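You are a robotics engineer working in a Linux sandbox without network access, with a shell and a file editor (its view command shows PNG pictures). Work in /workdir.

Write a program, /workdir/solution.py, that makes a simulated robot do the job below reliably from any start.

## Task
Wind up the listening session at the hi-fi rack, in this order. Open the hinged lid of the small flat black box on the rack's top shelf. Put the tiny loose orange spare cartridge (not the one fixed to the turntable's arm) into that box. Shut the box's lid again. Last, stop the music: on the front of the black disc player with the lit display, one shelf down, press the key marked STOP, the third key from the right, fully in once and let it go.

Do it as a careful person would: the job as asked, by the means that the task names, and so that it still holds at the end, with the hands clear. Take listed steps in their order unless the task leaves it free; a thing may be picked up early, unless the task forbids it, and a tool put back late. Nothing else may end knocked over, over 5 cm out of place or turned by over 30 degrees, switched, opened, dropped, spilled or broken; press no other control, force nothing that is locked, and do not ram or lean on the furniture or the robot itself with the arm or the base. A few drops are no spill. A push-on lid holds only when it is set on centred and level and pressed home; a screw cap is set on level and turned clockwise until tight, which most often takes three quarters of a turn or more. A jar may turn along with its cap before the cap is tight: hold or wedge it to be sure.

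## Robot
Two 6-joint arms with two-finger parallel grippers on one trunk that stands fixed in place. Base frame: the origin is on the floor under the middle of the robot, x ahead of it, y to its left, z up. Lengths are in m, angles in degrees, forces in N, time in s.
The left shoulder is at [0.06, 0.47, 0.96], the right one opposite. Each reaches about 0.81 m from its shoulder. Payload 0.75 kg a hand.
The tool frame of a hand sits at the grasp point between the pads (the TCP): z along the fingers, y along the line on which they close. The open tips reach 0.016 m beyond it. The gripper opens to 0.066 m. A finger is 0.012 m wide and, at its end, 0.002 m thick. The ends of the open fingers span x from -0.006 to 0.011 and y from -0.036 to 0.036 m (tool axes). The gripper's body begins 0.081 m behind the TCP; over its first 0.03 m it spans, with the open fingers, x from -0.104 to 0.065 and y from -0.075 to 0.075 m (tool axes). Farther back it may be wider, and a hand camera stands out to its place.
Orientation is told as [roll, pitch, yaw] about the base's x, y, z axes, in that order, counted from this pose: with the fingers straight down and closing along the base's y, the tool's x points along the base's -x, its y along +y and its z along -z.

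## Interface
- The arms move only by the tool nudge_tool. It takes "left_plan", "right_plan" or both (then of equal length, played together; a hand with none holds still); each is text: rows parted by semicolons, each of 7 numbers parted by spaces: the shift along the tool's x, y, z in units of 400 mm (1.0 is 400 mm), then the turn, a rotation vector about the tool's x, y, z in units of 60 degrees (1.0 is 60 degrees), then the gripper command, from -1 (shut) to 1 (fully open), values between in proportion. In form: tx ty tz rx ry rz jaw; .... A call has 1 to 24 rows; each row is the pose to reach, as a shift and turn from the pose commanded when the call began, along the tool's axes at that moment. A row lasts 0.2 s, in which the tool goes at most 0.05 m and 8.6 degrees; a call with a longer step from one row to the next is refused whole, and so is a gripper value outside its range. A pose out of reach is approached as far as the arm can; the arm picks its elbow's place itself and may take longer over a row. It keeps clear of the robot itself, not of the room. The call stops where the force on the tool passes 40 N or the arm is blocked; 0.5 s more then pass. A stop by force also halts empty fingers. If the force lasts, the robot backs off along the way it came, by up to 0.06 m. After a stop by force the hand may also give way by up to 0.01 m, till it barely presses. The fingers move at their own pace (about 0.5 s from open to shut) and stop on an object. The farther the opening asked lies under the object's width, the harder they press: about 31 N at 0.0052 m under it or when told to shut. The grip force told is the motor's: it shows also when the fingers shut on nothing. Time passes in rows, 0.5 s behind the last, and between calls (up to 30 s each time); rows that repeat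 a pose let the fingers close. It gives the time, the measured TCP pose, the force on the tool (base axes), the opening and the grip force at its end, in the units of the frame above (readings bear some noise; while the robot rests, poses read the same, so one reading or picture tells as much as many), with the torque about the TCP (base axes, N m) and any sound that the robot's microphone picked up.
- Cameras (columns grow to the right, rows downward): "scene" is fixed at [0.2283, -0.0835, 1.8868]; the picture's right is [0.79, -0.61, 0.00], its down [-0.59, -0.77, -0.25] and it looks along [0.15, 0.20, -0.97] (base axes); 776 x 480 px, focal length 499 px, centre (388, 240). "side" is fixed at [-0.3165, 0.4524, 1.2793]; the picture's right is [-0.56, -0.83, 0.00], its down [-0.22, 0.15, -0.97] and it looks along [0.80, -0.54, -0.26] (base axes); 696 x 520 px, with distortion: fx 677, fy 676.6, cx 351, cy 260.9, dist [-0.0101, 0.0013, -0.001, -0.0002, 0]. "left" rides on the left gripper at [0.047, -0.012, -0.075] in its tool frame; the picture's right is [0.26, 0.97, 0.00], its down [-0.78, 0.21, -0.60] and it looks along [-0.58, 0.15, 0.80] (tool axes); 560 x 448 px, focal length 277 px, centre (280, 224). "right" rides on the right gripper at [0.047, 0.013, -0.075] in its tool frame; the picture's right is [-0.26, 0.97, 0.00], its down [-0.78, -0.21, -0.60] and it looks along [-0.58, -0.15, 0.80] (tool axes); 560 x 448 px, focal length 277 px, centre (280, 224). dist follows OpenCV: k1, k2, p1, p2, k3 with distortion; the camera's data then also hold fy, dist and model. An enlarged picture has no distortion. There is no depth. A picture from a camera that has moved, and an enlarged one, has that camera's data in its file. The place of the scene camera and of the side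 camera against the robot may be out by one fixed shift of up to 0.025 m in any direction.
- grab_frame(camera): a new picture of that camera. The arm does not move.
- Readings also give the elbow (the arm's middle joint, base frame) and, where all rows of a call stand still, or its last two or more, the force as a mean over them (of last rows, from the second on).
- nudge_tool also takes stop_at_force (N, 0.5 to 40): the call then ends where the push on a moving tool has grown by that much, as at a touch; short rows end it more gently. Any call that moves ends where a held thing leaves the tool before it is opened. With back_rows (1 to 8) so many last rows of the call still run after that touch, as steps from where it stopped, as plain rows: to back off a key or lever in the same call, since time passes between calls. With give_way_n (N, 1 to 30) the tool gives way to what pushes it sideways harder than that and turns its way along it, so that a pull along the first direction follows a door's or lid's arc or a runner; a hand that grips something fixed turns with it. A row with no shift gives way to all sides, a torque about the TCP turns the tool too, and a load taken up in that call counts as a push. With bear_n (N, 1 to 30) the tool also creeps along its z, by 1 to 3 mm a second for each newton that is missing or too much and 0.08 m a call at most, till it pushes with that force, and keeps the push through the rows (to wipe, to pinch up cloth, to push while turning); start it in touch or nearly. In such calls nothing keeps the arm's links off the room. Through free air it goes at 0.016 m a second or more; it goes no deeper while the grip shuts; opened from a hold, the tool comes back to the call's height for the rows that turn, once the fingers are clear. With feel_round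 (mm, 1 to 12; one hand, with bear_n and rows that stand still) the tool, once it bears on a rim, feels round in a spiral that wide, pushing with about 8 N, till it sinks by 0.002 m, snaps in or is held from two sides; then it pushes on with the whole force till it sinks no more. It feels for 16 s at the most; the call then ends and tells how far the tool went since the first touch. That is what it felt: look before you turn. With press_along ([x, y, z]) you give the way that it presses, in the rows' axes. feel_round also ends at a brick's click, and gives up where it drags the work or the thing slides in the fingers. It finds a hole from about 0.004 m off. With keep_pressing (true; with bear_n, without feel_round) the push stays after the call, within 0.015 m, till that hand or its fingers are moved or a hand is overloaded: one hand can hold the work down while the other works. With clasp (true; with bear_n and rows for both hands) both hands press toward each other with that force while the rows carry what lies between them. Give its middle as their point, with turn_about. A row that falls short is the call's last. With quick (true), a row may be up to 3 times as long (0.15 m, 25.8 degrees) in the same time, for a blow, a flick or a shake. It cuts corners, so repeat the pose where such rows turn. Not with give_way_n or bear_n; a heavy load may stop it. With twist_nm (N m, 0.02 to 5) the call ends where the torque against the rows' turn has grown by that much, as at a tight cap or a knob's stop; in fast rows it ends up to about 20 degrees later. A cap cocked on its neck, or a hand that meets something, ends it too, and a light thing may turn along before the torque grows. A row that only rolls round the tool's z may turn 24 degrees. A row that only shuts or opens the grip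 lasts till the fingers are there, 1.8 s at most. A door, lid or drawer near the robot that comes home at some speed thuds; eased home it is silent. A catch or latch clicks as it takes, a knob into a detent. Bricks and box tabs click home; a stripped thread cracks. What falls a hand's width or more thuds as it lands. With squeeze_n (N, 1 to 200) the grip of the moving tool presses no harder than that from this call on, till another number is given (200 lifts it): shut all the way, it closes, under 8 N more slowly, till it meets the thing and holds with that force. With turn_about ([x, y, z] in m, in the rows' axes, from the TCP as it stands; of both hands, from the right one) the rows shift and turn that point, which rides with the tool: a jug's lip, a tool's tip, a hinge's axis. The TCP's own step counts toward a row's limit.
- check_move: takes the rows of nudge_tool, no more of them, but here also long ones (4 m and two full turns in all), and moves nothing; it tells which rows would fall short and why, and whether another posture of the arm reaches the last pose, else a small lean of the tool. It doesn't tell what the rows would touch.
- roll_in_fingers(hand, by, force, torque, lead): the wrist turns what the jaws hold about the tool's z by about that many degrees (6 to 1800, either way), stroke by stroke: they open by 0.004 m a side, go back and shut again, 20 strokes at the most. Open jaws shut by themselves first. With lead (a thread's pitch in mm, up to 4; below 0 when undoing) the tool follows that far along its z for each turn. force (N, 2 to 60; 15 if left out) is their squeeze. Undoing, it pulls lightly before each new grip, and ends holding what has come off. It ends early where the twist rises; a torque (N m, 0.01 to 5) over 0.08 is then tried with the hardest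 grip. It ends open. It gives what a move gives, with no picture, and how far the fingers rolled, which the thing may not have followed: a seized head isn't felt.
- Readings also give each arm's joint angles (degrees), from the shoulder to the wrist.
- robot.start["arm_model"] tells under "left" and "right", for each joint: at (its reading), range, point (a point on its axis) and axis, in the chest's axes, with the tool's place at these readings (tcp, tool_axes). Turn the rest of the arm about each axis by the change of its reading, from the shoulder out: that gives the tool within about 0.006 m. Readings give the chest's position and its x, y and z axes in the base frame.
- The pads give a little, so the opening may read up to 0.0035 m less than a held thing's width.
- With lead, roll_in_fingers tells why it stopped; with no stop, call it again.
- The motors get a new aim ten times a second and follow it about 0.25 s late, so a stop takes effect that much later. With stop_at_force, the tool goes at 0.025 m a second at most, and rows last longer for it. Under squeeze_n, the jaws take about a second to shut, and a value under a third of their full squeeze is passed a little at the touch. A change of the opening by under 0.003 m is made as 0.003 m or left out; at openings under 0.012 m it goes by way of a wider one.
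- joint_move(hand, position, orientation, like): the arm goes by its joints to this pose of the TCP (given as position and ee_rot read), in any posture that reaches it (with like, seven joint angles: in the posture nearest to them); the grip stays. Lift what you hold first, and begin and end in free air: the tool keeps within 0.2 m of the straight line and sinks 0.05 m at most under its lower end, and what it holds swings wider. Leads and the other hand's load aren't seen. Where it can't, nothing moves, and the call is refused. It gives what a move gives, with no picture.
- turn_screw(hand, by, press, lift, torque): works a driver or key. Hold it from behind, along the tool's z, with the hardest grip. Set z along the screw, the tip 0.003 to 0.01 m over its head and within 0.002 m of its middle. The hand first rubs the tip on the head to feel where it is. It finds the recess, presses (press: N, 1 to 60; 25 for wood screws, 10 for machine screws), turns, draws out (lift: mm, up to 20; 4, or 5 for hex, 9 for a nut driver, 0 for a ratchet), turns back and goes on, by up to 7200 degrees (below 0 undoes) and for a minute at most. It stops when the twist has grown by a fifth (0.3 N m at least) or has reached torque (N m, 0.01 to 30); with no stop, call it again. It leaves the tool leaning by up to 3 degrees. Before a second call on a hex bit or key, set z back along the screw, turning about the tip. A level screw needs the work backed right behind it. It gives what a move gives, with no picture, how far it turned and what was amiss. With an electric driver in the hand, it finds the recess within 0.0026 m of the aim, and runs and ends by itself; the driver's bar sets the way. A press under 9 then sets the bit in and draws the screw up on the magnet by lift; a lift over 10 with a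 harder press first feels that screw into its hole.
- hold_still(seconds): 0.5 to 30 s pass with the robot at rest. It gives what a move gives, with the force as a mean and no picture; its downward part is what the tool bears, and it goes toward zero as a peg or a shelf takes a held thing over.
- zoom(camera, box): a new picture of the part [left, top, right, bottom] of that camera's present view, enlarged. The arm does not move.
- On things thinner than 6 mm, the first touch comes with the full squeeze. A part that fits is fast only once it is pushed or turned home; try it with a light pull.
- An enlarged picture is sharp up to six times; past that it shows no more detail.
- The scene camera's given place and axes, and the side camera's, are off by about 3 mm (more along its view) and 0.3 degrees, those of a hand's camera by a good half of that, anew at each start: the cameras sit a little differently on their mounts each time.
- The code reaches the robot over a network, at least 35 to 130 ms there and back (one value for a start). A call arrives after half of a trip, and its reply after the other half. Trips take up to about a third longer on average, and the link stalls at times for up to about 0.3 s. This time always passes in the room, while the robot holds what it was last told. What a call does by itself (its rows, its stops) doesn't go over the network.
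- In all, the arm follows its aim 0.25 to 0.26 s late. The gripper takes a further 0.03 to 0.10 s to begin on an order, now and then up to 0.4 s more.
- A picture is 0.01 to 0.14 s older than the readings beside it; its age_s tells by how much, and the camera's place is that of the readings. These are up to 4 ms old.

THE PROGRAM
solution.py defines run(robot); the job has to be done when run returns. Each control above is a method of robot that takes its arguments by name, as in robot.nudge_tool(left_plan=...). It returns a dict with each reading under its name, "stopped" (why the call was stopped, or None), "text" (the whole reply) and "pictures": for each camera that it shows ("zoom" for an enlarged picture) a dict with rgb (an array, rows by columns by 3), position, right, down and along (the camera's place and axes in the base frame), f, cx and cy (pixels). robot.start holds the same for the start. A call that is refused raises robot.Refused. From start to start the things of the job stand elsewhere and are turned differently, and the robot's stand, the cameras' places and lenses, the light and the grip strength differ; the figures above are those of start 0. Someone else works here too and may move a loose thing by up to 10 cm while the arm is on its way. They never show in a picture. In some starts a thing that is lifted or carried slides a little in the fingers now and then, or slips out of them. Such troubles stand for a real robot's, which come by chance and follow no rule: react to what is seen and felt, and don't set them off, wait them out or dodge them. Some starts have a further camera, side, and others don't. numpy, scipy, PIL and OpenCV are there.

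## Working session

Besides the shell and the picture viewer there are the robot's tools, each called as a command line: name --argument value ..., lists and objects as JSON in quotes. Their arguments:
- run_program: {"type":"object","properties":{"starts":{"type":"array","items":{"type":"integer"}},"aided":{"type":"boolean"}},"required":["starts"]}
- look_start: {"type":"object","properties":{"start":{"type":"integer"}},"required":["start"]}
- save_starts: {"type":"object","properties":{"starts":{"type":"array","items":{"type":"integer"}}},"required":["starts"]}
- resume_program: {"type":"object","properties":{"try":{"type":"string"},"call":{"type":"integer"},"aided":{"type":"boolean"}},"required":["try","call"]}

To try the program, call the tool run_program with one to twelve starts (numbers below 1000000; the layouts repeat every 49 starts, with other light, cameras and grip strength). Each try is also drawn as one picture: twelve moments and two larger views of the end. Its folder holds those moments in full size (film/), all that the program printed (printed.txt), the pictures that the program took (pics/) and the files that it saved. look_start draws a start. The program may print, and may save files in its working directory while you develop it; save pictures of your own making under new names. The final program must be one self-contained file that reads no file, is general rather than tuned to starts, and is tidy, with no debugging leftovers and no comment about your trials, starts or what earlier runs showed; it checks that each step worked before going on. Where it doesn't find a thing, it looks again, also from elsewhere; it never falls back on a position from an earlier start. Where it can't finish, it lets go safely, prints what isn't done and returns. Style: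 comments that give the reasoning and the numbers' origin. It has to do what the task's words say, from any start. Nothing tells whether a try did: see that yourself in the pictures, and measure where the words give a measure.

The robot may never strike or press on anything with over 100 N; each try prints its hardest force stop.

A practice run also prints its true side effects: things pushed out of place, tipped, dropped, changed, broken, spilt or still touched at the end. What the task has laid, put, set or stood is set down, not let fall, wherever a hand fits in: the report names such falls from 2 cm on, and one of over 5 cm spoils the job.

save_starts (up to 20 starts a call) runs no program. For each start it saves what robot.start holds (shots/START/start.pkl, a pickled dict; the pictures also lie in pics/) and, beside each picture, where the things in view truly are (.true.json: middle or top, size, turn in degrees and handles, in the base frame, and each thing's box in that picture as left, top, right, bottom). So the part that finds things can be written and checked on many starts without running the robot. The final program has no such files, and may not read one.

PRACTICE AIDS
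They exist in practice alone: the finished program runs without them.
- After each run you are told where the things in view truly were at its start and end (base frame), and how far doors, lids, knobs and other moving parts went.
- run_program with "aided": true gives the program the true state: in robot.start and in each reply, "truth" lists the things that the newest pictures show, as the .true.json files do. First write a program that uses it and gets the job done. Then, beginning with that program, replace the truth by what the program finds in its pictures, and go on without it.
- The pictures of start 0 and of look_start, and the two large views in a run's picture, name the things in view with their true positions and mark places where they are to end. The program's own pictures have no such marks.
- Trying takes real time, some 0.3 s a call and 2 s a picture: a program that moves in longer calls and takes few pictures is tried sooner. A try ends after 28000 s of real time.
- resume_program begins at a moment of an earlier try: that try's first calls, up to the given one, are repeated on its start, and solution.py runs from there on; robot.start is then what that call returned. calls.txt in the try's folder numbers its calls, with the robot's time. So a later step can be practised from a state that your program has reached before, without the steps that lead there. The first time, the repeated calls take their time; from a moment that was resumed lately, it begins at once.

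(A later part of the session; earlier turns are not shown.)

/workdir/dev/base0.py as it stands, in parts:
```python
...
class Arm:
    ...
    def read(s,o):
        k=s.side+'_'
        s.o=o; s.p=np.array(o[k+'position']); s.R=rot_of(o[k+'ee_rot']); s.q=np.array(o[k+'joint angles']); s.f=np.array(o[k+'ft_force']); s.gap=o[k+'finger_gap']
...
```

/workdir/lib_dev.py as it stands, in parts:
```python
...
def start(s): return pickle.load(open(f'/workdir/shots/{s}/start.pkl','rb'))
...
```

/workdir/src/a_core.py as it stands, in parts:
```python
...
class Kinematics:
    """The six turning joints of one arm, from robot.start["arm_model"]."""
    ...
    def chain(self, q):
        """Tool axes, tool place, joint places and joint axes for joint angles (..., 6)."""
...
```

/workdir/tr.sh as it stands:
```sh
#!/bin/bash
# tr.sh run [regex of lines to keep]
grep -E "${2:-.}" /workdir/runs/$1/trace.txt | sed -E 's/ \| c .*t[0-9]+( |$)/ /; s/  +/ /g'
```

```bash
cd /workdir; cat dev/dbg.py dev/fake.py dev/off.py dev/mont.py lib_dev.py; cat dev/an15.py; ls runs/020_start5 runs/020_start5/pics | head -70
```

```text
import pickle
np.set_printoptions(precision=4,suppress=True,linewidth=160)
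SHOTS=[]
def tr(o,name):
    for t in o.get('truth',[]):
        if t['name']==name: return t
def state(o):
    b=tr(o,'stylus box'); l=tr(o,'stylus box lid')
    return 'box %s yaw %s tilt %s lid %s'%(b and b['centre'],b and b['yaw'],b and b['tilt'],l and l['now'])
def true_origin(o):
    for n,r in (('brass weight',(0.515,0.136)),('disc player stop key',(0.498,-0.158)),('black turntable start key',(0.515,-0.211))):
        if tr(o,n): return np.r_[np.array(tr(o,n)['centre'][:2])-r+[0.478,0.194],SHELF_Z]
def dump(): pickle.dump(SHOTS,open('shots.pkl','wb'))
import sys; sys.path.insert(0,'/workdir')
import numpy as np, time
from lib_dev import start, truth
class Fake:
    """kinematic stand-in: goes exactly where it is told"""
    class Refused(Exception): pass
    def __init__(s,n,G):
        s.start=start(n); s.start['truth']=list(truth(n).values()); s.G=G; s.o={k:v for k,v in s.start.items() if k!='pictures'}; s.o['stopped']=None; s.K={a:G['Kinematics'](s.start,a) for a in('left','right')}; s.rows=0
    def put(s,side,P):
        G=s.G; K=s.K[side]; q=K.solve(P,np.radians(s.o[side+'_joint angles'])[K.used]); a=np.zeros(7); a[K.used]=np.degrees(q)
        s.o=dict(s.o); s.o.update({side+'_position':P.p,side+'_ee_rot':G['Rotation'].from_matrix(P.R@G['FINGERS_DOWN']).as_euler('xyz',degrees=True),side+'_joint angles':a})
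    def get(s,side): G=s.G; return G['Pose'](G['Rotation'].from_euler('xyz',s.o[side+'_ee_rot'],degrees=True).as_matrix()@G['FINGERS_DOWN'],s.o[side+'_position'])
    def joint_move(s,hand,position,orientation,like):
        G=s.G; s.put(hand,G['Pose'](G['Rotation'].from_euler('xyz',orientation,degrees=True).as_matrix()@G['FINGERS_DOWN'],position)); return s.o
    def nudge_tool(s,left_plan=None,right_plan=None,**kw):
        G=s.G; side='left' if left_plan else 'right'; P0=s.get(side)
        for r in (left_plan or right_plan).split(';'):
            r=np.array(r.split(),float); s.put(side,P0@G['Pose'](G['turn'](np.radians(r[3:6]*60)),r[:3]*.4)); s.rows+=1
        s.o[side+'_finger_gap']=(r[6]+1)*.033
        return s.o
    def grab_frame(s,camera): return dict(s.o,pictures=s.start['pictures'])
    def zoom(s,**k): return s.o
if __name__=='__main__':
    import os; os.chdir('/tmp')
    G={}; exec(compile(open('/workdir/solution.py').read(),'solution.py','exec'),G); G['SAG']*=0; G['FRICTION']*=0; G['dump']=lambda:0
    from lib_dev import rack_d
    for n in map(int,sys.argv[1:]):
        t=time.time(); f=Fake(n,G); O=np.r_[rack_d(n)+[.478,.194],.886]; b=truth(n).get('stylus box'); S={'J':None}
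        G['calibrate']=lambda *a:1; G['find_rack']=lambda v:O; G['Arm'].look=lambda A:S.update(A=A)
        G['find_box']=lambda v,*a:S['A'].obstacles[0][0] if S['A'].obstacles else G['Pose'](G['yawed'](b['yaw']+90),np.array(b['centre'])-O-[0,0,.013])
        try: G['run'](f)
        except Exception as e:
            import traceback; print('   ',[(x.name,x.lineno) for x in traceback.extract_tb(e.__traceback__)][2:],e)
        print(n,rack_d(n).round(2),'rows',f.rows,'%.1fs'%(time.time()-t))
exec(open('/workdir/dev/load.py').read())
import time,types
def offline(r,side,pick=None):
    """an Arm with the views of a stored run"""
    S=pickle.load(open(f'/workdir/runs/{r}/shots.pkl','rb')); A=Arm.__new__(Arm); A.kin=Kinematics(S[0],side); A.side=side
    A.offset=np.zeros(6); A.origin=S[0].get('origin',true_origin(S[0])); A.true=A.origin.copy(); A.views=[]; A.start=S[0]; A.other=None; A.obstacles=[]
    O=[o for o in S[1:] if o['side']==side]
    for i,o in enumerate(O):
        if pick is not None and i not in pick: continue
        A.joints=o['joints']; A.read=A.kin.pose(A.joints); A.gap=o.get('gap',.066)
        v=View(o['pictures'][side],A); v.o=o; A.views.append(v)
    return A
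def true_box(o,origin):
    b=tr(o,'stylus box'); return b and Pose(yawed(b['yaw']+90),np.array(b['centre'])-[0,0,.013]-origin)
def pic(v): return np.ascontiguousarray((255*(v.rgb[...,::-1]/255.)**.6).astype(np.uint8))
import sys,cv2,glob,numpy as np
# usage: mont.py cols width files...
n=int(sys.argv[1]); w=int(sys.argv[2]); fs=sys.argv[3:]
ims=[]
for f in fs:
    i=cv2.imread(f); h=int(w*0.76); k=min(w/i.shape[1],h/i.shape[0])
    i=cv2.resize(i,None,fx=k,fy=k,interpolation=cv2.INTER_AREA if k<1 else cv2.INTER_CUBIC)
    if 'film' not in f and 'dbg' not in f: i=(255*(i/255.)**0.65).astype(np.uint8)
    c=np.zeros((h,w,3),np.uint8); c[:i.shape[0],:i.shape[1]]=i[:h,:w]
    cv2.putText(c,f.split('/')[-1][:-4],(3,14),0,.5,(0,255,0)); ims.append(c)
while len(ims)%n: ims.append(ims[0]*0)
cv2.imwrite('/workdir/pics/m.png',np.vstack([np.hstack(ims[i:i+n]) for i in range(0,len(ims),n)]))
import json, pickle, glob, numpy as np
def truth(s):
    T={}
    for f in glob.glob(f'/workdir/shots/{s}/pics/*.true.json'):
        for t in json.load(open(f))['things']:
            T.setdefault(t['name'],t)
    return T
def start(s): return pickle.load(open(f'/workdir/shots/{s}/start.pkl','rb'))
def proj(p,X):
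    d=np.atleast_2d(np.array(X,float))-p['position']; z=d@p['along']
    return np.stack([p['cx']+p['f']*(d@p['right'])/z, p['cy']+p['f']*(d@p['down'])/z],-1)
def back(p,uv,z=None,axis=2):
    uv=np.atleast_2d(np.array(uv,float))
    d=np.outer((uv[:,0]-p['cx'])/p['f'],p['right'])+np.outer((uv[:,1]-p['cy'])/p['f'],p['down'])+np.array(p['along'])
    t=(z-p['position'][axis])/d[:,axis]
    return np.array(p['position'])+d*t[:,None]
def corners(t):
    a=np.radians(t['yaw']); R=np.array([[np.cos(a),-np.sin(a),0],[np.sin(a),np.cos(a),0],[0,0,1]])
    s=np.array([[i,j,k] for i in(-.5,.5) for j in (-.5,.5) for k in (-.5,.5)])*t['size']
    return s@R.T+t['centre']
def loadpic(path):
    import cv2
    p={k:(np.array(v) if isinstance(v,list) else v) for k,v in json.load(open(path.replace('.png','.json'))).items()}
    p['rgb']=cv2.imread(path)[...,::-1].copy(); return p
def rack_d(s):
    T=truth(s)
    for n,r in (('disc player stop key',(0.498,-0.158)),('black turntable start key',(0.515,-0.211)),('brass weight',(0.515,0.136))):
        if n in T: return np.array(T[n]['centre'][:2])-r
exec(open('/workdir/dev/load.py').read())
import sys,re
for r in sys.argv[1:]:
    M=pickle.load(open(f'runs/{r}/moves.pkl','rb')); S=pickle.load(open(f'runs/{r}/shots.pkl','rb'))[0]; K=Kinematics(S,'left')
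    F=[np.array(m.groups(),float) for m in re.finditer(r' f (-?\d+) (-?\d+) (-?\d+) \|',open(f'runs/{r}/trace.txt').read())]; rows=[]
    for (side,who,j0,aims,j1,st),f in zip(M,F):
        if side!='left' or st: continue
        R,p,places,axes=K.chain(j1); J=np.cross(axes,places[4]-places); tip=p+R[:,2]*TIP_Z
        pts=np.array([places[2],places[4],p]); g=[np.cross(pts[(0,0,1,2,2,2)[j]:]-places[j],-Z).sum(0)@axes[j] for j in range(6)]
        rows.append((aims[-1]-j1,-np.cross(axes,p-places)@f,g))
    E,T,G=(np.array(x) for x in zip(*rows)); E=np.degrees(E); print(r)
    for j in range(5):
        A=np.c_[T[:,j],G[:,j]]; x=np.linalg.lstsq(A,E[:,j],rcond=None)[0]; print('  q%d deg/Nm %.3f sag %.2f rms %.2f of %.2f'%(j+1,*x,np.std(A@x-E[:,j]),E[:,j].std()))
runs/020_start5:
calls.txt
film
film.png
pics
printed.txt
shots.pkl
solution.py
trace.txt

runs/020_start5/pics:
000_left.json
000_left.png
000_right.json
000_right.png
000_scene.json
000_scene.png
000_side.json
000_side.png
005_scene.json
005_scene.png
007_left.json
007_left.png
010_left.json
010_left.png
012_left.json
012_left.png
015_left.json
015_left.png
017_left.json
017_left.png
020_left.json
020_left.png
022_left.json
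022_left.png
025_left.json
025_left.png
027_left.json
027_left.png
035_left.json
035_left.png
041_left.json
041_left.png
048_left.json
048_left.png
054_left.json
054_left.png
068_zoom.json
068_zoom.png
070_left.json
070_left.png
072_left.json
072_left.png
078_zoom.json
078_zoom.png
084_zoom.json
084_zoom.png
090_zoom.json
090_zoom.png
095_zoom.json
095_zoom.png
100_left.json
100_left.png
102_left.json
102_left.png
105_left.json
105_left.png
108_left.json
108_left.png
111_left.json
```

View /workdir/start0/pics/000_side.png

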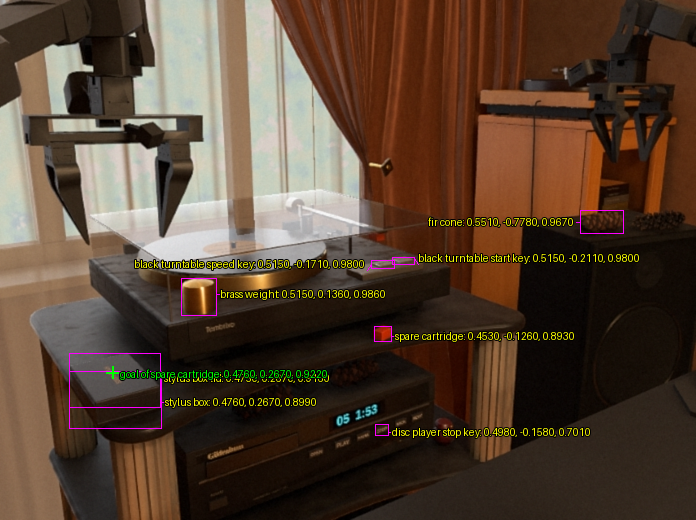

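```bash
cd /workdir; ./tr.sh 020_start5 'probe|CAL' | cut -c1-150; cat runs/020_start5/printed.txt | head -20; python3 -c "
import json
d=json.load(open('shots/0/pics/000_scene.true.json'))
for t in (d if isinstance(d,list) else d['things']): print({k:v for k,v in t.items() if k!='box'})
" | cut -c1-330
```

```text
CAL left 7 [-0.71 0.04 0.04 1.78 1.1 -2.47] [-3.5 -0.5 -4.5] 1.6764205692218066
CAL left 13 [-0.61 -0.01 -0.01 1.93 1.15 -2.41] [-5.5 -1.5 -3.5] 2.2291178154740057
probe:782 l n27 t93 tip 57 147 21 h-90 d-3 g0 f 3 1 3 | box 57 62 13 y-89 t0 lid -0.0 
probe:783 l n4 t94 tip 57 125 20 h-90 d-3 g0 f 11 5 -12 | box 57 62 13 y-89 t0 lid -0.0 
probe:784 l n3 t96 tip 57 120 20 h-89 d-3 g0 f 8 6 -11 | box 56 60 13 y-90 t0 lid -0.0 
probe:786 l n4 t97 tip 58 119 20 h-88 d-3 g0 f 3 36 -11 | box 56 60 13 y-90 t0 lid -0.0 
probe:788 l n6 t99 tip 60 119 25 h-88 d-3 g16 f 8 33 -10 | box 58 59 15 y-90 t3 lid 2.6 
probe:788 l n6 t100 tip 62 119 31 h-87 d-2 g30 f 8 32 -8 | box 59 59 17 y-90 t4 lid 8.9 
probe:788 l n7 t102 tip 64 119 41 h-87 d6 g46 f 8 32 -1 | box 61 62 14 y-90 t1 lid 16.7 
probe:788 l n9 t105 tip 65 115 59 h-86 d15 g66 f -6 0 1 | box 62 64 13 y-90 t0 lid 31.3 STOP stopped in row 9 (left hand): the force on the tool passe
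probe:790 l n4 t106 tip 58 131 53 h-89 d15 g66 f -10 -6 4 | box 51 75 14 y-93 t2 lid 26.9 
probe:791 l n2 t107 tip 58 139 41 h-89 d20 g4 f 6 2 -8 | box 53 71 13 y-92 t0 lid 12.2 
probe:793 l n2 t108 tip 58 137 39 h-89 d21 g4 f 3 2 6 | box 53 71 13 y-92 t0 lid 12.2 
probe:794 l n8 t111 tip 58 74 39 h-89 d21 g4 f 13 3 -7 | box 52 63 13 y-90 t0 lid 25.2 
probe:795 l n2 t112 tip 60 70 47 h-89 d20 g34 f 13 5 -1 | box 54 67 20 y-90 t10 lid 43.7 
probe:795 l n3 t113 tip 57 63 58 h-89 d20 g65 f 4 2 -5 | box 55 71 26 y-89 t19 lid 64.2 
probe:793 l n2 t114 tip 57 54 56 h-89 d22 g39 f 12 2 -6 | box 55 76 13 y-89 t0 lid 71.4 
probe:794 l n2 t115 tip 56 46 55 h-90 d22 g39 f -1 2 4 | box 55 76 13 y-89 t0 lid 71.4 
probe:795 l n3 t116 tip 58 44 51 h-89 d22 g52 f 0 2 6 | box 55 76 13 y-89 t0 lid 71.4 
probe:795 l n2 t117 tip 58 41 56 h-89 d22 g65 f 10 0 -6 | box 55 77 13 y-89 t0 lid 86.4 
probe:793 l n3 t118 tip 58 28 54 h-89 d29 g44 f 0 1 -8 | box 55 74 13 y-90 t0 lid 86.8 
probe:794 l n2 t119 tip 58 29 53 h-89 d29 g44 f 3 1 6 | box 55 74 13 y-90 t0 lid 86.8 
probe:795 l n3 t120 tip 58 25 48 h-89 d29 g55 f 2 1 5 | box 55 70 13 y-90 t0 lid 88.7 
probe:795 l n2 t122 tip 57 24 47 h-89 d30 g65 f 1 2 0 | box 55 67 13 y-90 t0 lid 90.1 
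probe:793 l n2 t122 tip 62 21 47 h-88 d35 g48 f -3 19 -11 | box 55 67 13 y-90 t0 lid 90.1 
probe:794 l n2 t124 tip 60 21 48 h-88 d35 g48 f 0 8 1 | box 55 67 13 y-90 t0 lid 90.1 
probe:795 l n3 t125 tip 63 23 44 h-87 d35 g56 f 2 17 8 | box 55 67 13 y-90 t0 lid 90.1 
probe:795 l n3 t126 tip 62 25 42 h-88 d35 g64 f 1 21 1 | box 55 67 13 y-90 t0 lid 90.1 
probe:797 l n2 t127 tip 56 31 52 h-89 d34 g29 f 11 -2 -6 | box 55 67 13 y-90 t0 lid 90.0 
probe:797 l n6 t129 tip 57 111 107 h-89 d34 g29 f 1 0 -10 | box 55 67 13 y-90 t0 lid 90.0 
probe:797 l n3 t130 tip 57 112 108 h-89 d34 g66 f 2 -1 -8 | box 55 67 13 y-90 t0 lid 90.0 
probe:800 l n8 t132 tip 46 121 135 h-88 d59 g66 f 2 1 -7 | box 55 67 13 y-90 t0 lid 90.0 
probe:800 l n15 t136 tip -4 119 108 h-48 d53 g66 f 12 0 4 | box 55 67 13 y-90 t0 lid 90.0 
probe:800 l n27 t143 tip -34 79 108 h-20 d48 g66 f 10 -6 3 | box 55 67 13 y-90 t0 lid 90.0 
probe:800 l n7 t145 tip -45 81 163 h-20 d60 g66 f -6 6 -8 | box 55 67 13 y-90 t0 lid 90.0 
{'name': 'stylus box lid', 'centre': [0.475, 0.267, 0.916], 'handles': [[0.414, 0.267, 0.916]], 'moves': 'turns', 'axis': [-0.01, 1.0, 0.0], 'pivot': [0.536, 0.267, 0.912], 'now': -0.0, 'shut_open': [0.0, 105.0]}
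{'name': 'spare cartridge', 'centre': [0.453, -0.126, 0.893], 'size': [0.016, 0.028, 0.015], 'yaw': -163.0, 'tilt': 0, 'foot_top_z': [0.886, 0.901]}
{'name': 'stylus box', 'centre': [0.476, 0.267, 0.899], 'size': [0.074, 0.12, 0.026], 'yaw': -90.0, 'tilt': 0, 'foot_top_z': [0.886, 0.912]}
{'name': 'disc player stop key', 'centre': [0.498, -0.158, 0.701], 'handles': [[0.496, -0.158, 0.701]], 'moves': 'slides', 'axis': [1.0, 0.0, 0.0], 'now': -0.0, 'shut_open': [0.0, 0.002]}
{'name': 'brass weight', 'centre': [0.515, 0.136, 0.986], 'size': [0.043, 0.043, 0.04], 'yaw': -90.0, 'tilt': 0, 'foot_top_z': [0.966, 1.006]}
{'name': 'black turntable start key', 'centre': [0.515, -0.211, 0.98], 'handles': [[0.515, -0.211, 0.982]], 'moves': 'slides', 'axis': [0.0, 0.0, -1.0], 'now': -0.0, 'shut_open': [0.0, 0.002]}
{'name': 'black turntable speed key', 'centre': [0.515, -0.171, 0.98], 'handles': [[0.515, -0.171, 0.982]], 'moves': 'slides', 'axis': [0.0, 0.0, -1.0], 'now': -0.0, 'shut_open': [0.0, 0.002]}
{'name': 'fir cone', 'centre': [0.551, -0.778, 0.967], 'size': [0.115, 0.047, 0.047], 'yaw': -96.0, 'tilt': 0, 'foot_top_z': [0.944, 0.991]}
```

```bash
cd /workdir; cat dev/load.py; python3 dev/mont.py 3 520 runs/020_start5/pics/{068_zoom,078_zoom,095_zoom,070_left,100_left,102_left,105_left,108_left,111_left}.png
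```

```text
import sys,pickle; sys.path.insert(0,'/workdir')
import glob
for _f in sorted(glob.glob('/workdir/src/*.py')): exec(compile(open(_f).read(),_f,'exec'))
exec(open('/workdir/dev/dbg.py').read())
```

View /workdir/pics/m.png

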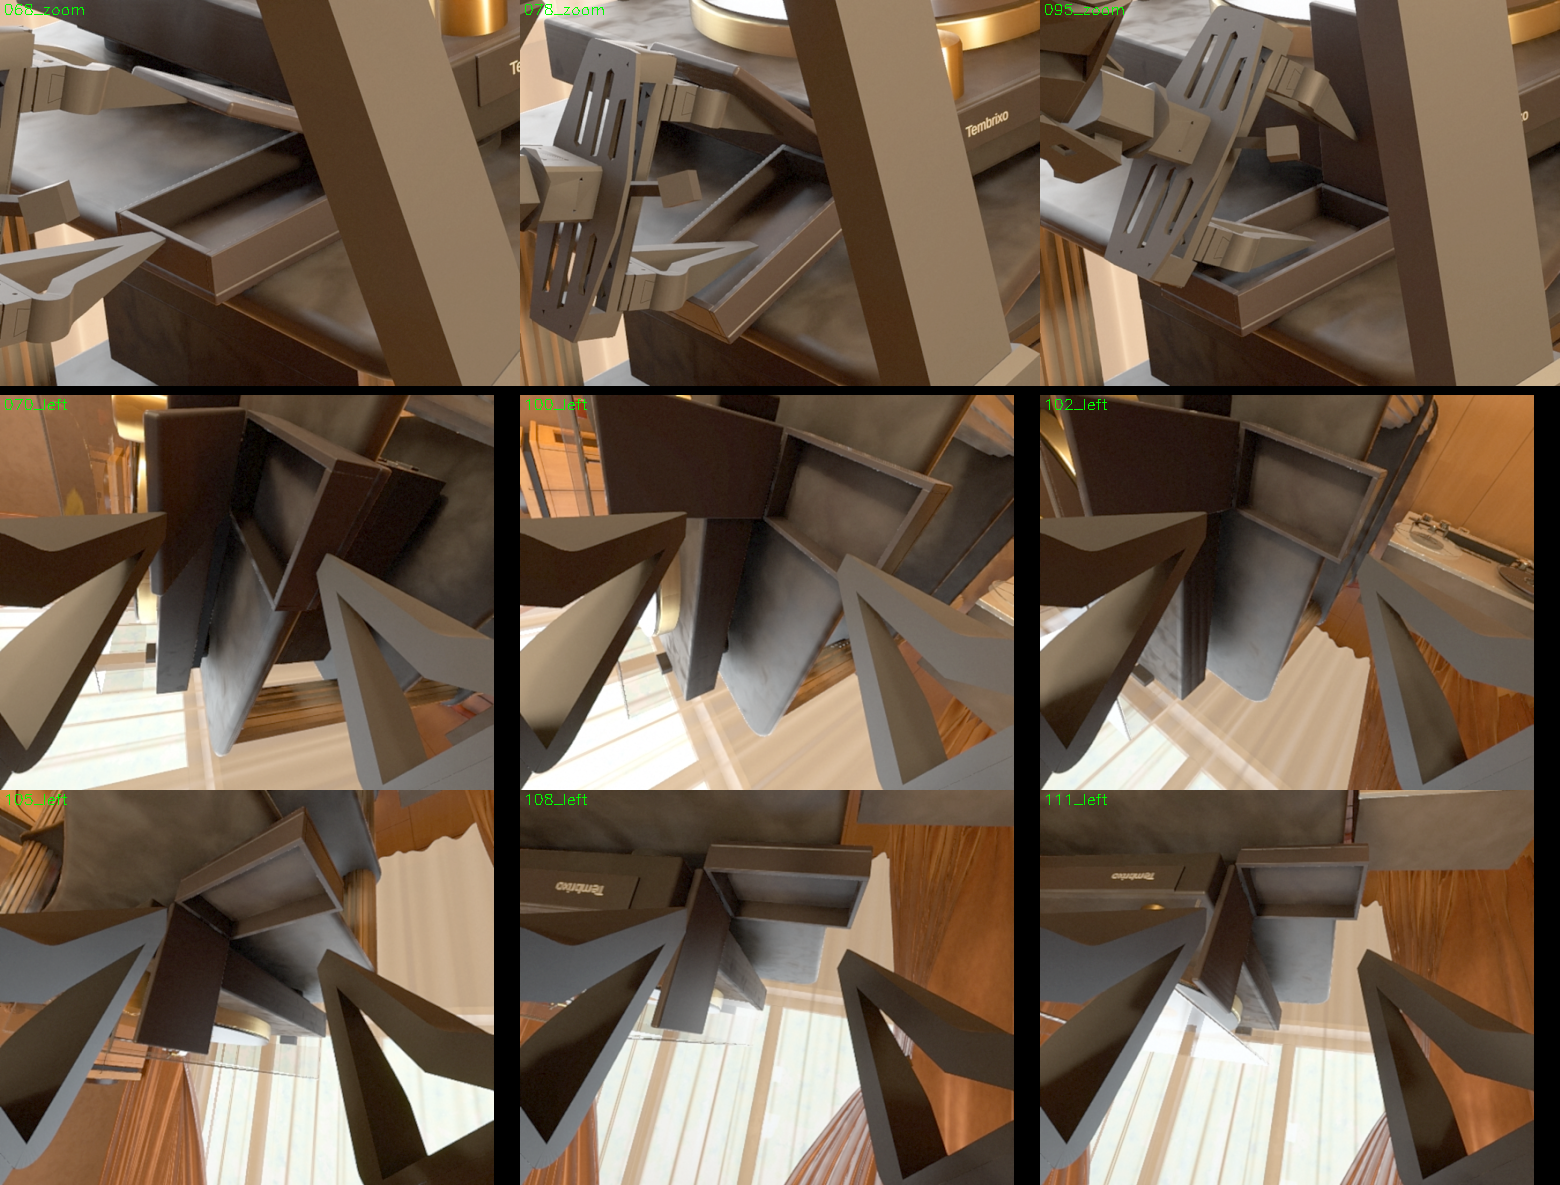

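```bash
cd /workdir; cat > dev/an16.py <<'E'
exec(open('/workdir/dev/load.py').read())
import sys,re
for r in sys.argv[1:]:
    M=pickle.load(open(f'runs/{r}/moves.pkl','rb')); S=pickle.load(open(f'runs/{r}/shots.pkl','rb'))[0]; K=Kinematics(S,'left'); rows=[]
    for side,who,j0,aims,j1,st in M:
        if side!='left' or st or not who.startswith(('survey','seek','hover')): continue
        R,p,places,axes=K.chain(j1)
        d=np.diff(aims,axis=0); way=np.zeros(6); ok=np.zeros(6,bool)
        for j in range(6):
            tot=aims[-1,j]-aims[:,j]; k=np.flatnonzero(np.abs(tot)>np.radians(2.5))
            if len(k): way[j]=np.sign(tot[k[-1]]); ok[j]=(tot[k[-1]:]*way[j]>-1e-4).all()
        lev=lambda P:np.cross(P-places[1],-Z)@axes[1]
        rows.append((np.degrees(aims[-1]-j1),way,ok,[lev(places[2]),lev(places[4]),lev(p)]))
    E,W,OK,G=(np.array(x) for x in zip(*rows)); print(r,len(E))
    for j,cols in ((1,lambda:np.c_[W[:,1],G[:,0]+G[:,1]]),(1,lambda:np.c_[W[:,1],G[:,0],G[:,1]]),(1,lambda:np.c_[W[:,1],G[:,1]]),(2,lambda:np.c_[W[:,2],G[:,1]-G[:,0]]),(2,lambda:np.c_[W[:,2],G[:,1]*0+1])):
        A=cols()[OK[:,j]]; x=np.linalg.lstsq(A,E[OK[:,j],j],rcond=None)[0]; print('  q%d'%(j+1),x.round(2),'rms %.2f'%np.std(A@x-E[OK[:,j],j]),len(A))
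E
python3 dev/an16.py 020_start5 020_start8 021_start2 022_start2 022_start5; grep -i -h -o -E "(sound|hear|microph)[^\"]{0,100}" runs/*/calls.txt runs/*/printed.txt | sort | uniq -c | sort -rn | head; head -c 1500 runs/020_start5/calls.txt; python3 -c "
import pickle
s=pickle.load(open('shots/0/start.pkl','rb')); print(s.keys()); print(s['text'][-600:])"
```

```text
1 1.2 s joint_move
2 2.2 s joint_move
3 3.2 s nudge_tool
4 4.1 s nudge_tool
5 4.2 s grab_frame
6 7.9 s nudge_tool
7 8.0 s grab_frame
8 10.0 s nudge_tool
9 10.1 s grab_frame
10 13.3 s nudge_tool
11 13.3 s grab_frame
12 18.0 s nudge_tool
13 18.1 s grab_frame
14 22.1 s nudge_tool
15 22.1 s grab_frame
16 26.0 s nudge_tool
17 26.1 s grab_frame
18 30.1 s nudge_tool
19 30.2 s grab_frame
20 35.0 s nudge_tool
21 35.1 s grab_frame
22 38.7 s nudge_tool
23 38.8 s grab_frame
24 41.6 s nudge_tool
25 47.0 s nudge_tool
26 48.4 s nudge_tool
27 53.2 s nudge_tool
28 53.3 s grab_frame
29 55.9 s nudge_tool
30 60.6 s nudge_tool
31 61.8 s nudge_tool
32 65.0 s nudge_tool
33 65.1 s grab_frame
34 67.7 s nudge_tool
35 73.0 s nudge_tool
36 74.2 s nudge_tool
37 77.6 s nudge_tool
38 77.6 s grab_frame
39 80.4 s nudge_tool
40 83.0 s nudge_tool
41 84.1 s nudge_tool
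42 85.3 s nudge_tool
43 85.4 s grab_frame
44 91.8 s nudge_tool
45 92.9 s nudge_tool
46 94.3 s nudge_tool
47 95.5 s nudge_tool
48 96.9 s nudge_tool
49 98.7 s nudge_tool
50 100.5 s nudge_tool
51 102.5 s nudge_tool
52 104.8 s nudge_tool
53 104.9 s zoom
54 106.3 s nudge_tool
55 106.4 s grab_frame
56 107.4 s nudge_tool
57 107.5 s grab_frame
58 108.5 s nudge_tool
59 110.7 s nudge_tool
60 111.7 s nudge_tool
61 112.9 s nudge_tool
62 112.9 s zoom
63 113.9 s nudge_tool
64 114.9 s nudge_tool
65 116.1 s nudge_tool
66 117.1 s nudge_tool
67 117.1 s zoom
68 118.3 s nudge_tool
69 119.3 s nudge_tool
70 120.5 s nudge_tool
71 121.5 s nudge_tool
72 121.5 s zoom
73 12dict_keys(['stopped', 'text', 'clock', 'left_position', 'left_ee_rot', 'left_ft_force', 'left_ft_torque', 'left_finger_gap', 'left_grip_force', 'left_joint angles', 'left_elbow', 'right_position', 'right_ee_rot', 'right_ft_force', 'right_ft_torque', 'right_finger_gap', 'right_grip_force', 'right_joint angles', 'right_elbow', 'chest position', 'chest axes', 'pictures', 'arm_model'])

left_ft_force: [0.0, -0.4, 0.8]
left_ft_torque: [0.05, 0.0, 0.02]
left_finger_gap: 0.0659
left_grip_force: 0.0
left_joint angles: [37.2, -5.9, 0.0, 81.8, 0.1, 104.6, 37.0]
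left_elbow: [0.083, 0.453, 1.2652]
right_position: [0.3006, -0.4704, 1.1582]
right_ee_rot: [-0.1, 0.5, 0.2]
right_ft_force: [-0.3, 0.9, -0.4]
right_ft_torque: [0.01, -0.03, 0.01]
right_finger_gap: 0.0659
right_grip_force: 0.1
right_joint angles: [0.0, -19.2, 0.0, 90.7, -0.1, 109.0, -0.2]
right_elbow: [0.018, -0.4698, 1.2629]
chest position: [0.0, -0.0001, 0.96]
chest axes: [[1.0, 0.0, 0.0], [0.0, 1.0, 0.0], [0.0, 0.0, 1.0]]Traceback (most recent call last):
  File "/workdir/dev/an16.py", line 4, in <module>
    M=pickle.load(open(f'runs/{r}/moves.pkl','rb')); S=pickle.load(open(f'runs/{r}/shots.pkl','rb'))[0]; K=Kinematics(S,'left'); rows=[]
                  ~~~~^^^^^^^^^^^^^^^^^^^^^^^^^^^^
FileNotFoundError: [Errno 2] No such file or directory: 'runs/020_start5/moves.pkl'
```

```bash
cd /workdir; ls runs/019_start3/pics | grep png | tr '\n' ' '; python3 dev/mont.py 4 400 runs/019_start3/pics/*_right.png; for r in 021_start2 022_start2; do ./tr.sh $r 'bring|probe' | cut -c1-120 | head -40; done
```

```text
000_left.png 000_right.png 000_scene.png 000_side.png 005_left.png 008_left.png 010_left.png 013_left.png 015_left.png 017_left.png 020_left.png 022_left.png 025_left.png 027_left.png 029_left.png 032_left.png 034_left.png 036_left.png 038_left.png 041_left.png 043_left.png 046_left.png 048_left.png 051_left.png 053_left.png 057_right.png 060_right.png 062_right.png 065_right.png 067_right.png 069_right.png 072_right.png 074_right.png 076_right.png 081_right.png probe:793 l n9 t48 tip 17 70 63 h-37 d55 g60 f 0 0 6 | box 13 73 13 y175 t0 lid -0.0 
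probe:793 l n6 t50 tip 18 68 39 h-37 d53 g60 f 0 0 14 | box 15 71 13 y175 t0 lid -0.0 
probe:797 l n6 t52 tip 54 73 38 h-52 d53 g61 f -11 4 5 | box 47 81 13 y173 t0 lid -0.0 
probe:797 l n8 t54 tip 4 77 39 h-66 d53 g60 f 10 -5 3 | box -1 88 13 y162 t0 lid -0.0 
probe:797 l n8 t56 tip 51 71 38 h-82 d54 g61 f -13 4 6 | box 39 91 13 y161 t0 lid -0.0 
probe:798 l n3 t58 tip 51 73 63 h-82 d55 g60 f 2 0 -7 | box 39 91 13 y161 t0 lid -0.0 
probe:793 l n2 t59 tip 39 87 62 h-82 d55 g60 f 13 -6 0 | box 39 91 13 y161 t0 lid -0.0 
probe:793 l n6 t60 tip 42 86 38 h-81 d54 g61 f 0 2 16 | box 41 89 13 y161 t0 lid -0.0 
probe:797 l n7 t62 tip 4 74 39 h-65 d53 g60 f 12 -6 5 | box 5 73 13 y169 t0 lid -0.0 
probe:797 l n8 t65 tip 54 70 38 h-52 d53 g60 f -10 7 5 | box 55 65 13 y178 t0 lid -0.0 
probe:797 l n8 t67 tip 5 78 39 h-37 d53 g60 f 9 -6 1 | box 8 73 13 y-169 t0 lid -0.0 
probe:798 l n3 t68 tip 5 77 65 h-37 d54 g60 f 1 0 -8 | box 7 74 13 y-169 t0 lid -0.0 
probe:793 l n4 t70 tip 11 70 63 h-37 d62 g60 f -9 8 -3 | box 7 74 13 y-169 t0 lid -0.0 
probe:793 l n6 t71 tip 13 70 38 h-37 d60 g60 f 0 0 13 | box 9 73 13 y-169 t0 lid -0.0 
probe:797 l n7 t73 tip 54 70 37 h-52 d61 g61 f -11 6 4 | box 46 78 13 y-173 t0 lid -0.0 
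probe:797 l n8 t76 tip 3 76 38 h-66 d60 g60 f 10 -6 3 | box -3 87 13 y176 t0 lid -0.0 
probe:797 l n8 t78 tip 50 71 38 h-81 d61 g61 f -13 4 4 | box 39 88 13 y175 t0 lid -0.0 
probe:798 l n3 t79 tip 51 71 60 h-82 d62 g60 f 0 0 -8 | box 39 88 13 y175 t0 lid -0.0 
probe:793 l n2 t80 tip 38 82 60 h-82 d62 g60 f 14 -8 0 | box 39 88 13 y175 t0 lid -0.0 
probe:793 l n6 t82 tip 41 82 37 h-81 d61 g61 f 2 0 14 | box 41 86 13 y176 t0 lid -0.0 
probe:797 l n7 t84 tip 4 74 38 h-66 d61 g60 f 11 -5 3 | box 5 73 13 y-177 t0 lid -0.0 
probe:797 l n8 t86 tip 55 72 38 h-52 d60 g61 f -10 7 6 | box 48 67 13 y-169 t0 lid -0.0 
probe:797 l n8 t88 tip 6 76 39 h-37 d60 g61 f 10 -6 0 | box 2 70 13 y-158 t0 lid -0.0 
probe:798 l n3 t89 tip 5 76 64 h-37 d61 g60 f 0 0 -8 | box 1 70 13 y-157 t0 lid -0.0 
probe:793 l n5 t91 tip 6 67 62 h-32 d69 g60 f -6 8 -2 | box 1 70 13 y-157 t0 lid -0.0 
probe:793 l n6 t93 tip 8 66 37 h-32 d68 g60 f 3 -4 18 | box 4 68 13 y-157 t0 lid -0.0 
probe:797 l n8 t95 tip 54 72 37 h-47 d68 g60 f -12 6 5 | box 50 75 13 y-172 t0 lid -0.0 
probe:797 l n8 t97 tip 5 76 37 h-60 d68 g60 f 12 -8 6 | box 2 83 13 y177 t0 lid -0.0 
probe:797 l n8 t99 tip 50 68 36 h-76 d69 g61 f -12 6 5 | box 44 82 13 y176 t0 lid -0.0 
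probe:798 l n3 t101 tip 50 68 60 h-77 d70 g60 f 0 0 -8 | box 44 82 13 y176 t0 lid -0.0 
probe:793 l n2 t102 tip 45 76 59 h-78 d70 g60 f 15 -10 1 | box 44 82 13 y176 t0 lid -0.0 
probe:793 l n6 t103 tip 47 76 36 h-77 d69 g60 f 5 -1 18 | box 46 80 13 y176 t0 lid -0.0 
probe:797 l n7 t105 tip 5 74 37 h-60 d68 g60 f 13 -6 6 | box 5 73 13 y-179 t0 lid -0.0 
probe:797 l n8 t108 tip 54 71 37 h-47 d69 g61 f -11 6 3 | box 48 67 13 y-170 t0 lid -0.0 
probe:797 l n8 t110 tip 9 78 37 h-32 d68 g60 f 11 -8 5 | box 5 73 13 y-157 t0 lid -0.0 
probe:798 l n3 t111 tip 9 79 61 h-32 d70 g60 f 0 -1 -8 | box 4 74 13 y-156 t0 lid -0.0 
probe:793 l n11 t114 tip 8 72 63 h-37 d50 g60 f 1 0 7 | box 4 74 13 y-156 t0 lid -0.0 
probe:793 l n6 t116 tip 10 70 40 h-37 d48 g60 f 0 0 14 | box 7 71 13 y-157 t0 lid -0.0 
probe:797 l n7 t118 tip 54 73 39 h-52 d48 g61 f -12 3 6 | box 47 79 13 y-159 t0 lid -0.0 
probe:797 l n8 t120 tip 5 77 40 h-66 d48 g60 f 9 -6 1 | box -1 86 13 y-169 t0 lid -0.0 
```

View /workdir/pics/m.png

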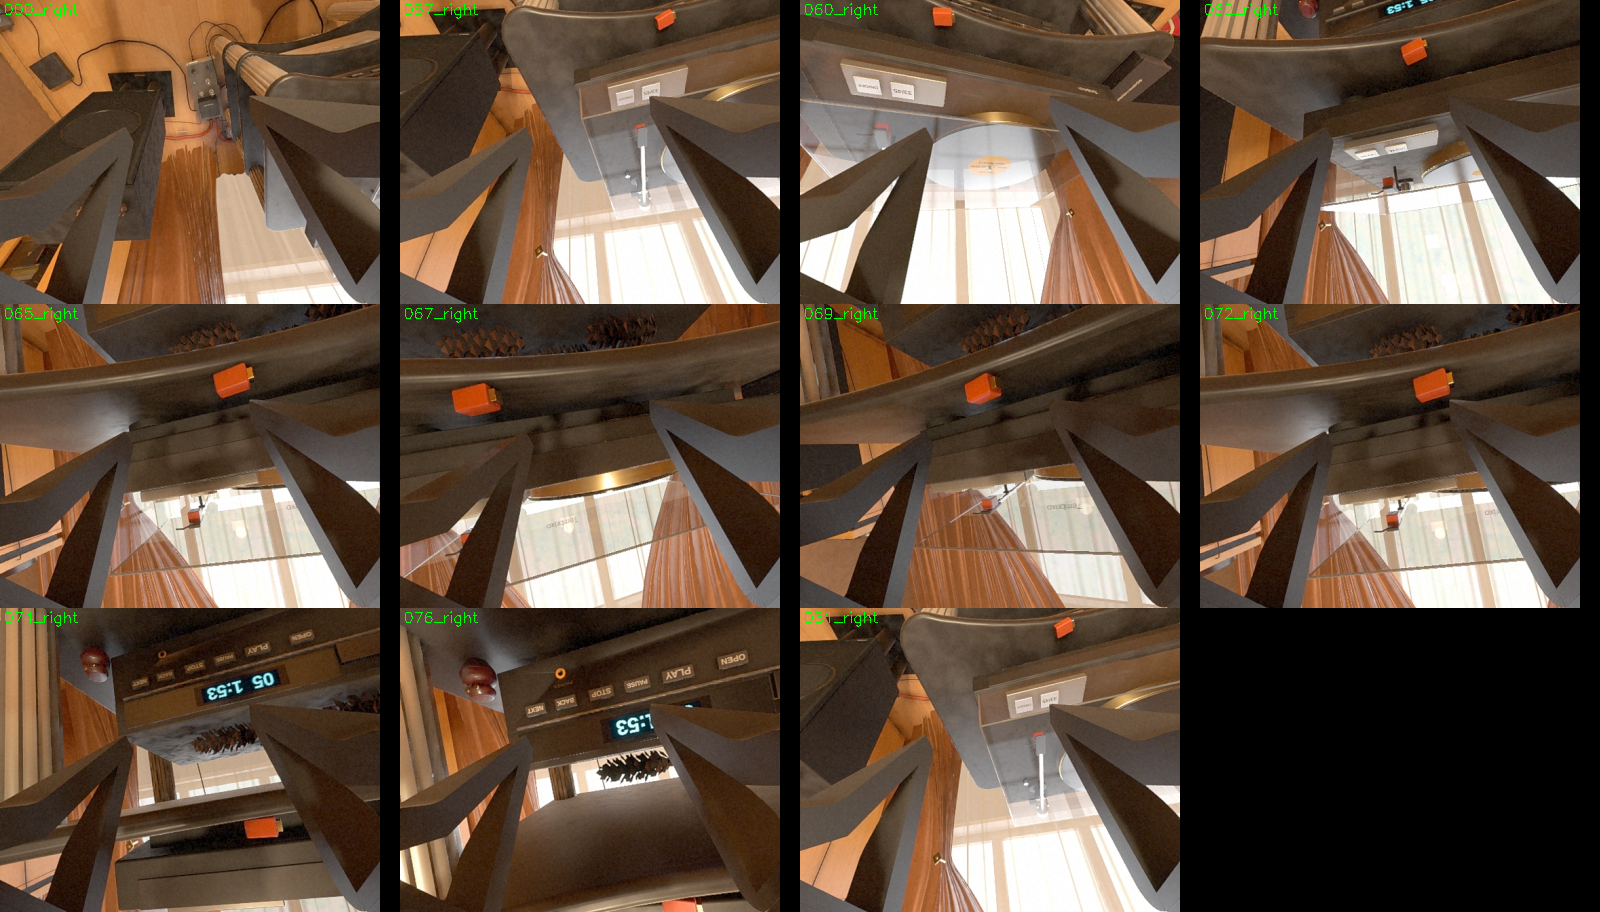

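```bash
cd /workdir; ls runs/*/moves.pkl; cat dev/an14.py | head -30; sed -i "s/or not who.startswith(('survey','seek','hover'))/or (K.chain(j1)[1]+K.chain(j1)[0][:,2]*.016)[2]<.886+.05/" dev/an16.py; python3 dev/an16.py 021_start2 021_start5 021_start8 022_start2 022_start5
```

```text
runs/021_start2/moves.pkl
runs/021_start5/moves.pkl
runs/021_start8/moves.pkl
runs/022_start2/moves.pkl
runs/022_start5/moves.pkl
exec(open('/workdir/dev/load.py').read())
import sys
for r in sys.argv[1:]:
    M=pickle.load(open(f'runs/{r}/moves.pkl','rb')); S=pickle.load(open(f'runs/{r}/shots.pkl','rb'))[0]; K=Kinematics(S,'left'); rows=[]
    for side,who,j0,aims,j1,st in M:
        if side!='left' or st: continue
        R,p,places,axes=K.chain(j1)
        if p[2]<0.886+0.06: continue
        d=np.zeros(6)
        for j in range(6):
            a=aims[:,j]; k=len(a)-1
            while k>0 and abs(a[k]-a[-1])<np.radians(.05): k-=1
            s=np.sign(a[-1]-a[k]); 
            while k>0 and np.sign(a[k]-a[k-1])!=-s: k-=1
            d[j]=np.degrees(a[-1]-a[k])
        pts=np.array([(places[1]+places[2])/2,places[2],places[3],places[4],(places[5]+p)/2]); 
        g=[np.cross(pts[[0,1,2,3,4]][(0,0,2,3,4,4)[j]:]-places[j],-Z).sum(0)@axes[j] for j in range(6)]
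        rows.append((np.degrees(aims[-1]-j1),d,g,np.degrees(j1-j0)))
    E,D,G,Mv=(np.array(x) for x in zip(*rows)); print(r,len(E))
    for j in range(6):
        ok=(np.abs(D[:,j])>[.6,2.5,1.2,.7,.8,.6][j])
        A=np.c_[np.ones(ok.sum()),np.sign(D[ok,j])]; x=np.linalg.lstsq(A,E[ok,j],rcond=None)[0]; 
        B=np.c_[G[ok,j],np.sign(D[ok,j])]; y=np.linalg.lstsq(B,E[ok,j],rcond=None)[0]
        print('  q%d n%d const %.2f fric %.2f rms %.2f | grav %.2f fric %.2f rms %.2f  g range %.2f %.2f'%(j+1,ok.sum(),*x,np.std(A@x-E[ok,j]),*y,np.sqrt(np.mean((B@y-E[ok,j])**2)),G[ok,j].min(),G[ok,j].max()))
    if r==sys.argv[1]:
        print(np.c_[D[:,1],E[:,1],G[:,1],Mv[:,1],D[:,2],E[:,2],G[:,2],Mv[:,2]].round(2)[:26])
021_start2 12
  q2 [ 0.91 -2.31] rms 0.21 11
  q2 [ 0.98 -3.55 -2.05] rms 0.20 11
  q2 [ 0.79 -2.77] rms 0.23 11
  q3 [ 0.16 -0.68] rms 0.32 11
  q3 [ 0.17 -0.18] rms 0.32 11
021_start5 34
  q2 [ 0.92 -2.45] rms 0.21 32
  q2 [ 0.84 -0.   -2.68] rms 0.14 32
  q2 [ 0.84 -2.68] rms 0.14 32
  q3 [ 0.5  -1.45] rms 0.13 31
  q3 [ 0.49 -0.37] rms 0.12 31
021_start8 10
  q2 [ 0.81 -2.08] rms 0.23 9
  q2 [ 0.68  0.75 -2.65] rms 0.19 9
  q2 [ 0.72 -2.51] rms 0.19 9
  q3 [ 0.42 -0.96] rms 0.29 9
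  q3 [ 0.42 -0.27] rms 0.30 9
022_start2 42
  q2 [ 0.85 -2.33] rms 0.14 29
  q2 [ 0.85 -2.16 -2.37] rms 0.14 29
  q2 [ 0.83 -2.95] rms 0.17 29
  q3 [ 0.35 -1.04] rms 0.33 37
  q3 [ 0.35 -0.29] rms 0.33 37
022_start5 40
  q2 [ 0.84 -2.42] rms 0.22 30
  q2 [ 0.81 -0.04 -2.6 ] rms 0.16 30
  q2 [ 0.81 -2.6 ] rms 0.16 30
  q3 [ 0.52 -1.13] rms 0.17 29
  q3 [ 0.51 -0.31] rms 0.17 29
```

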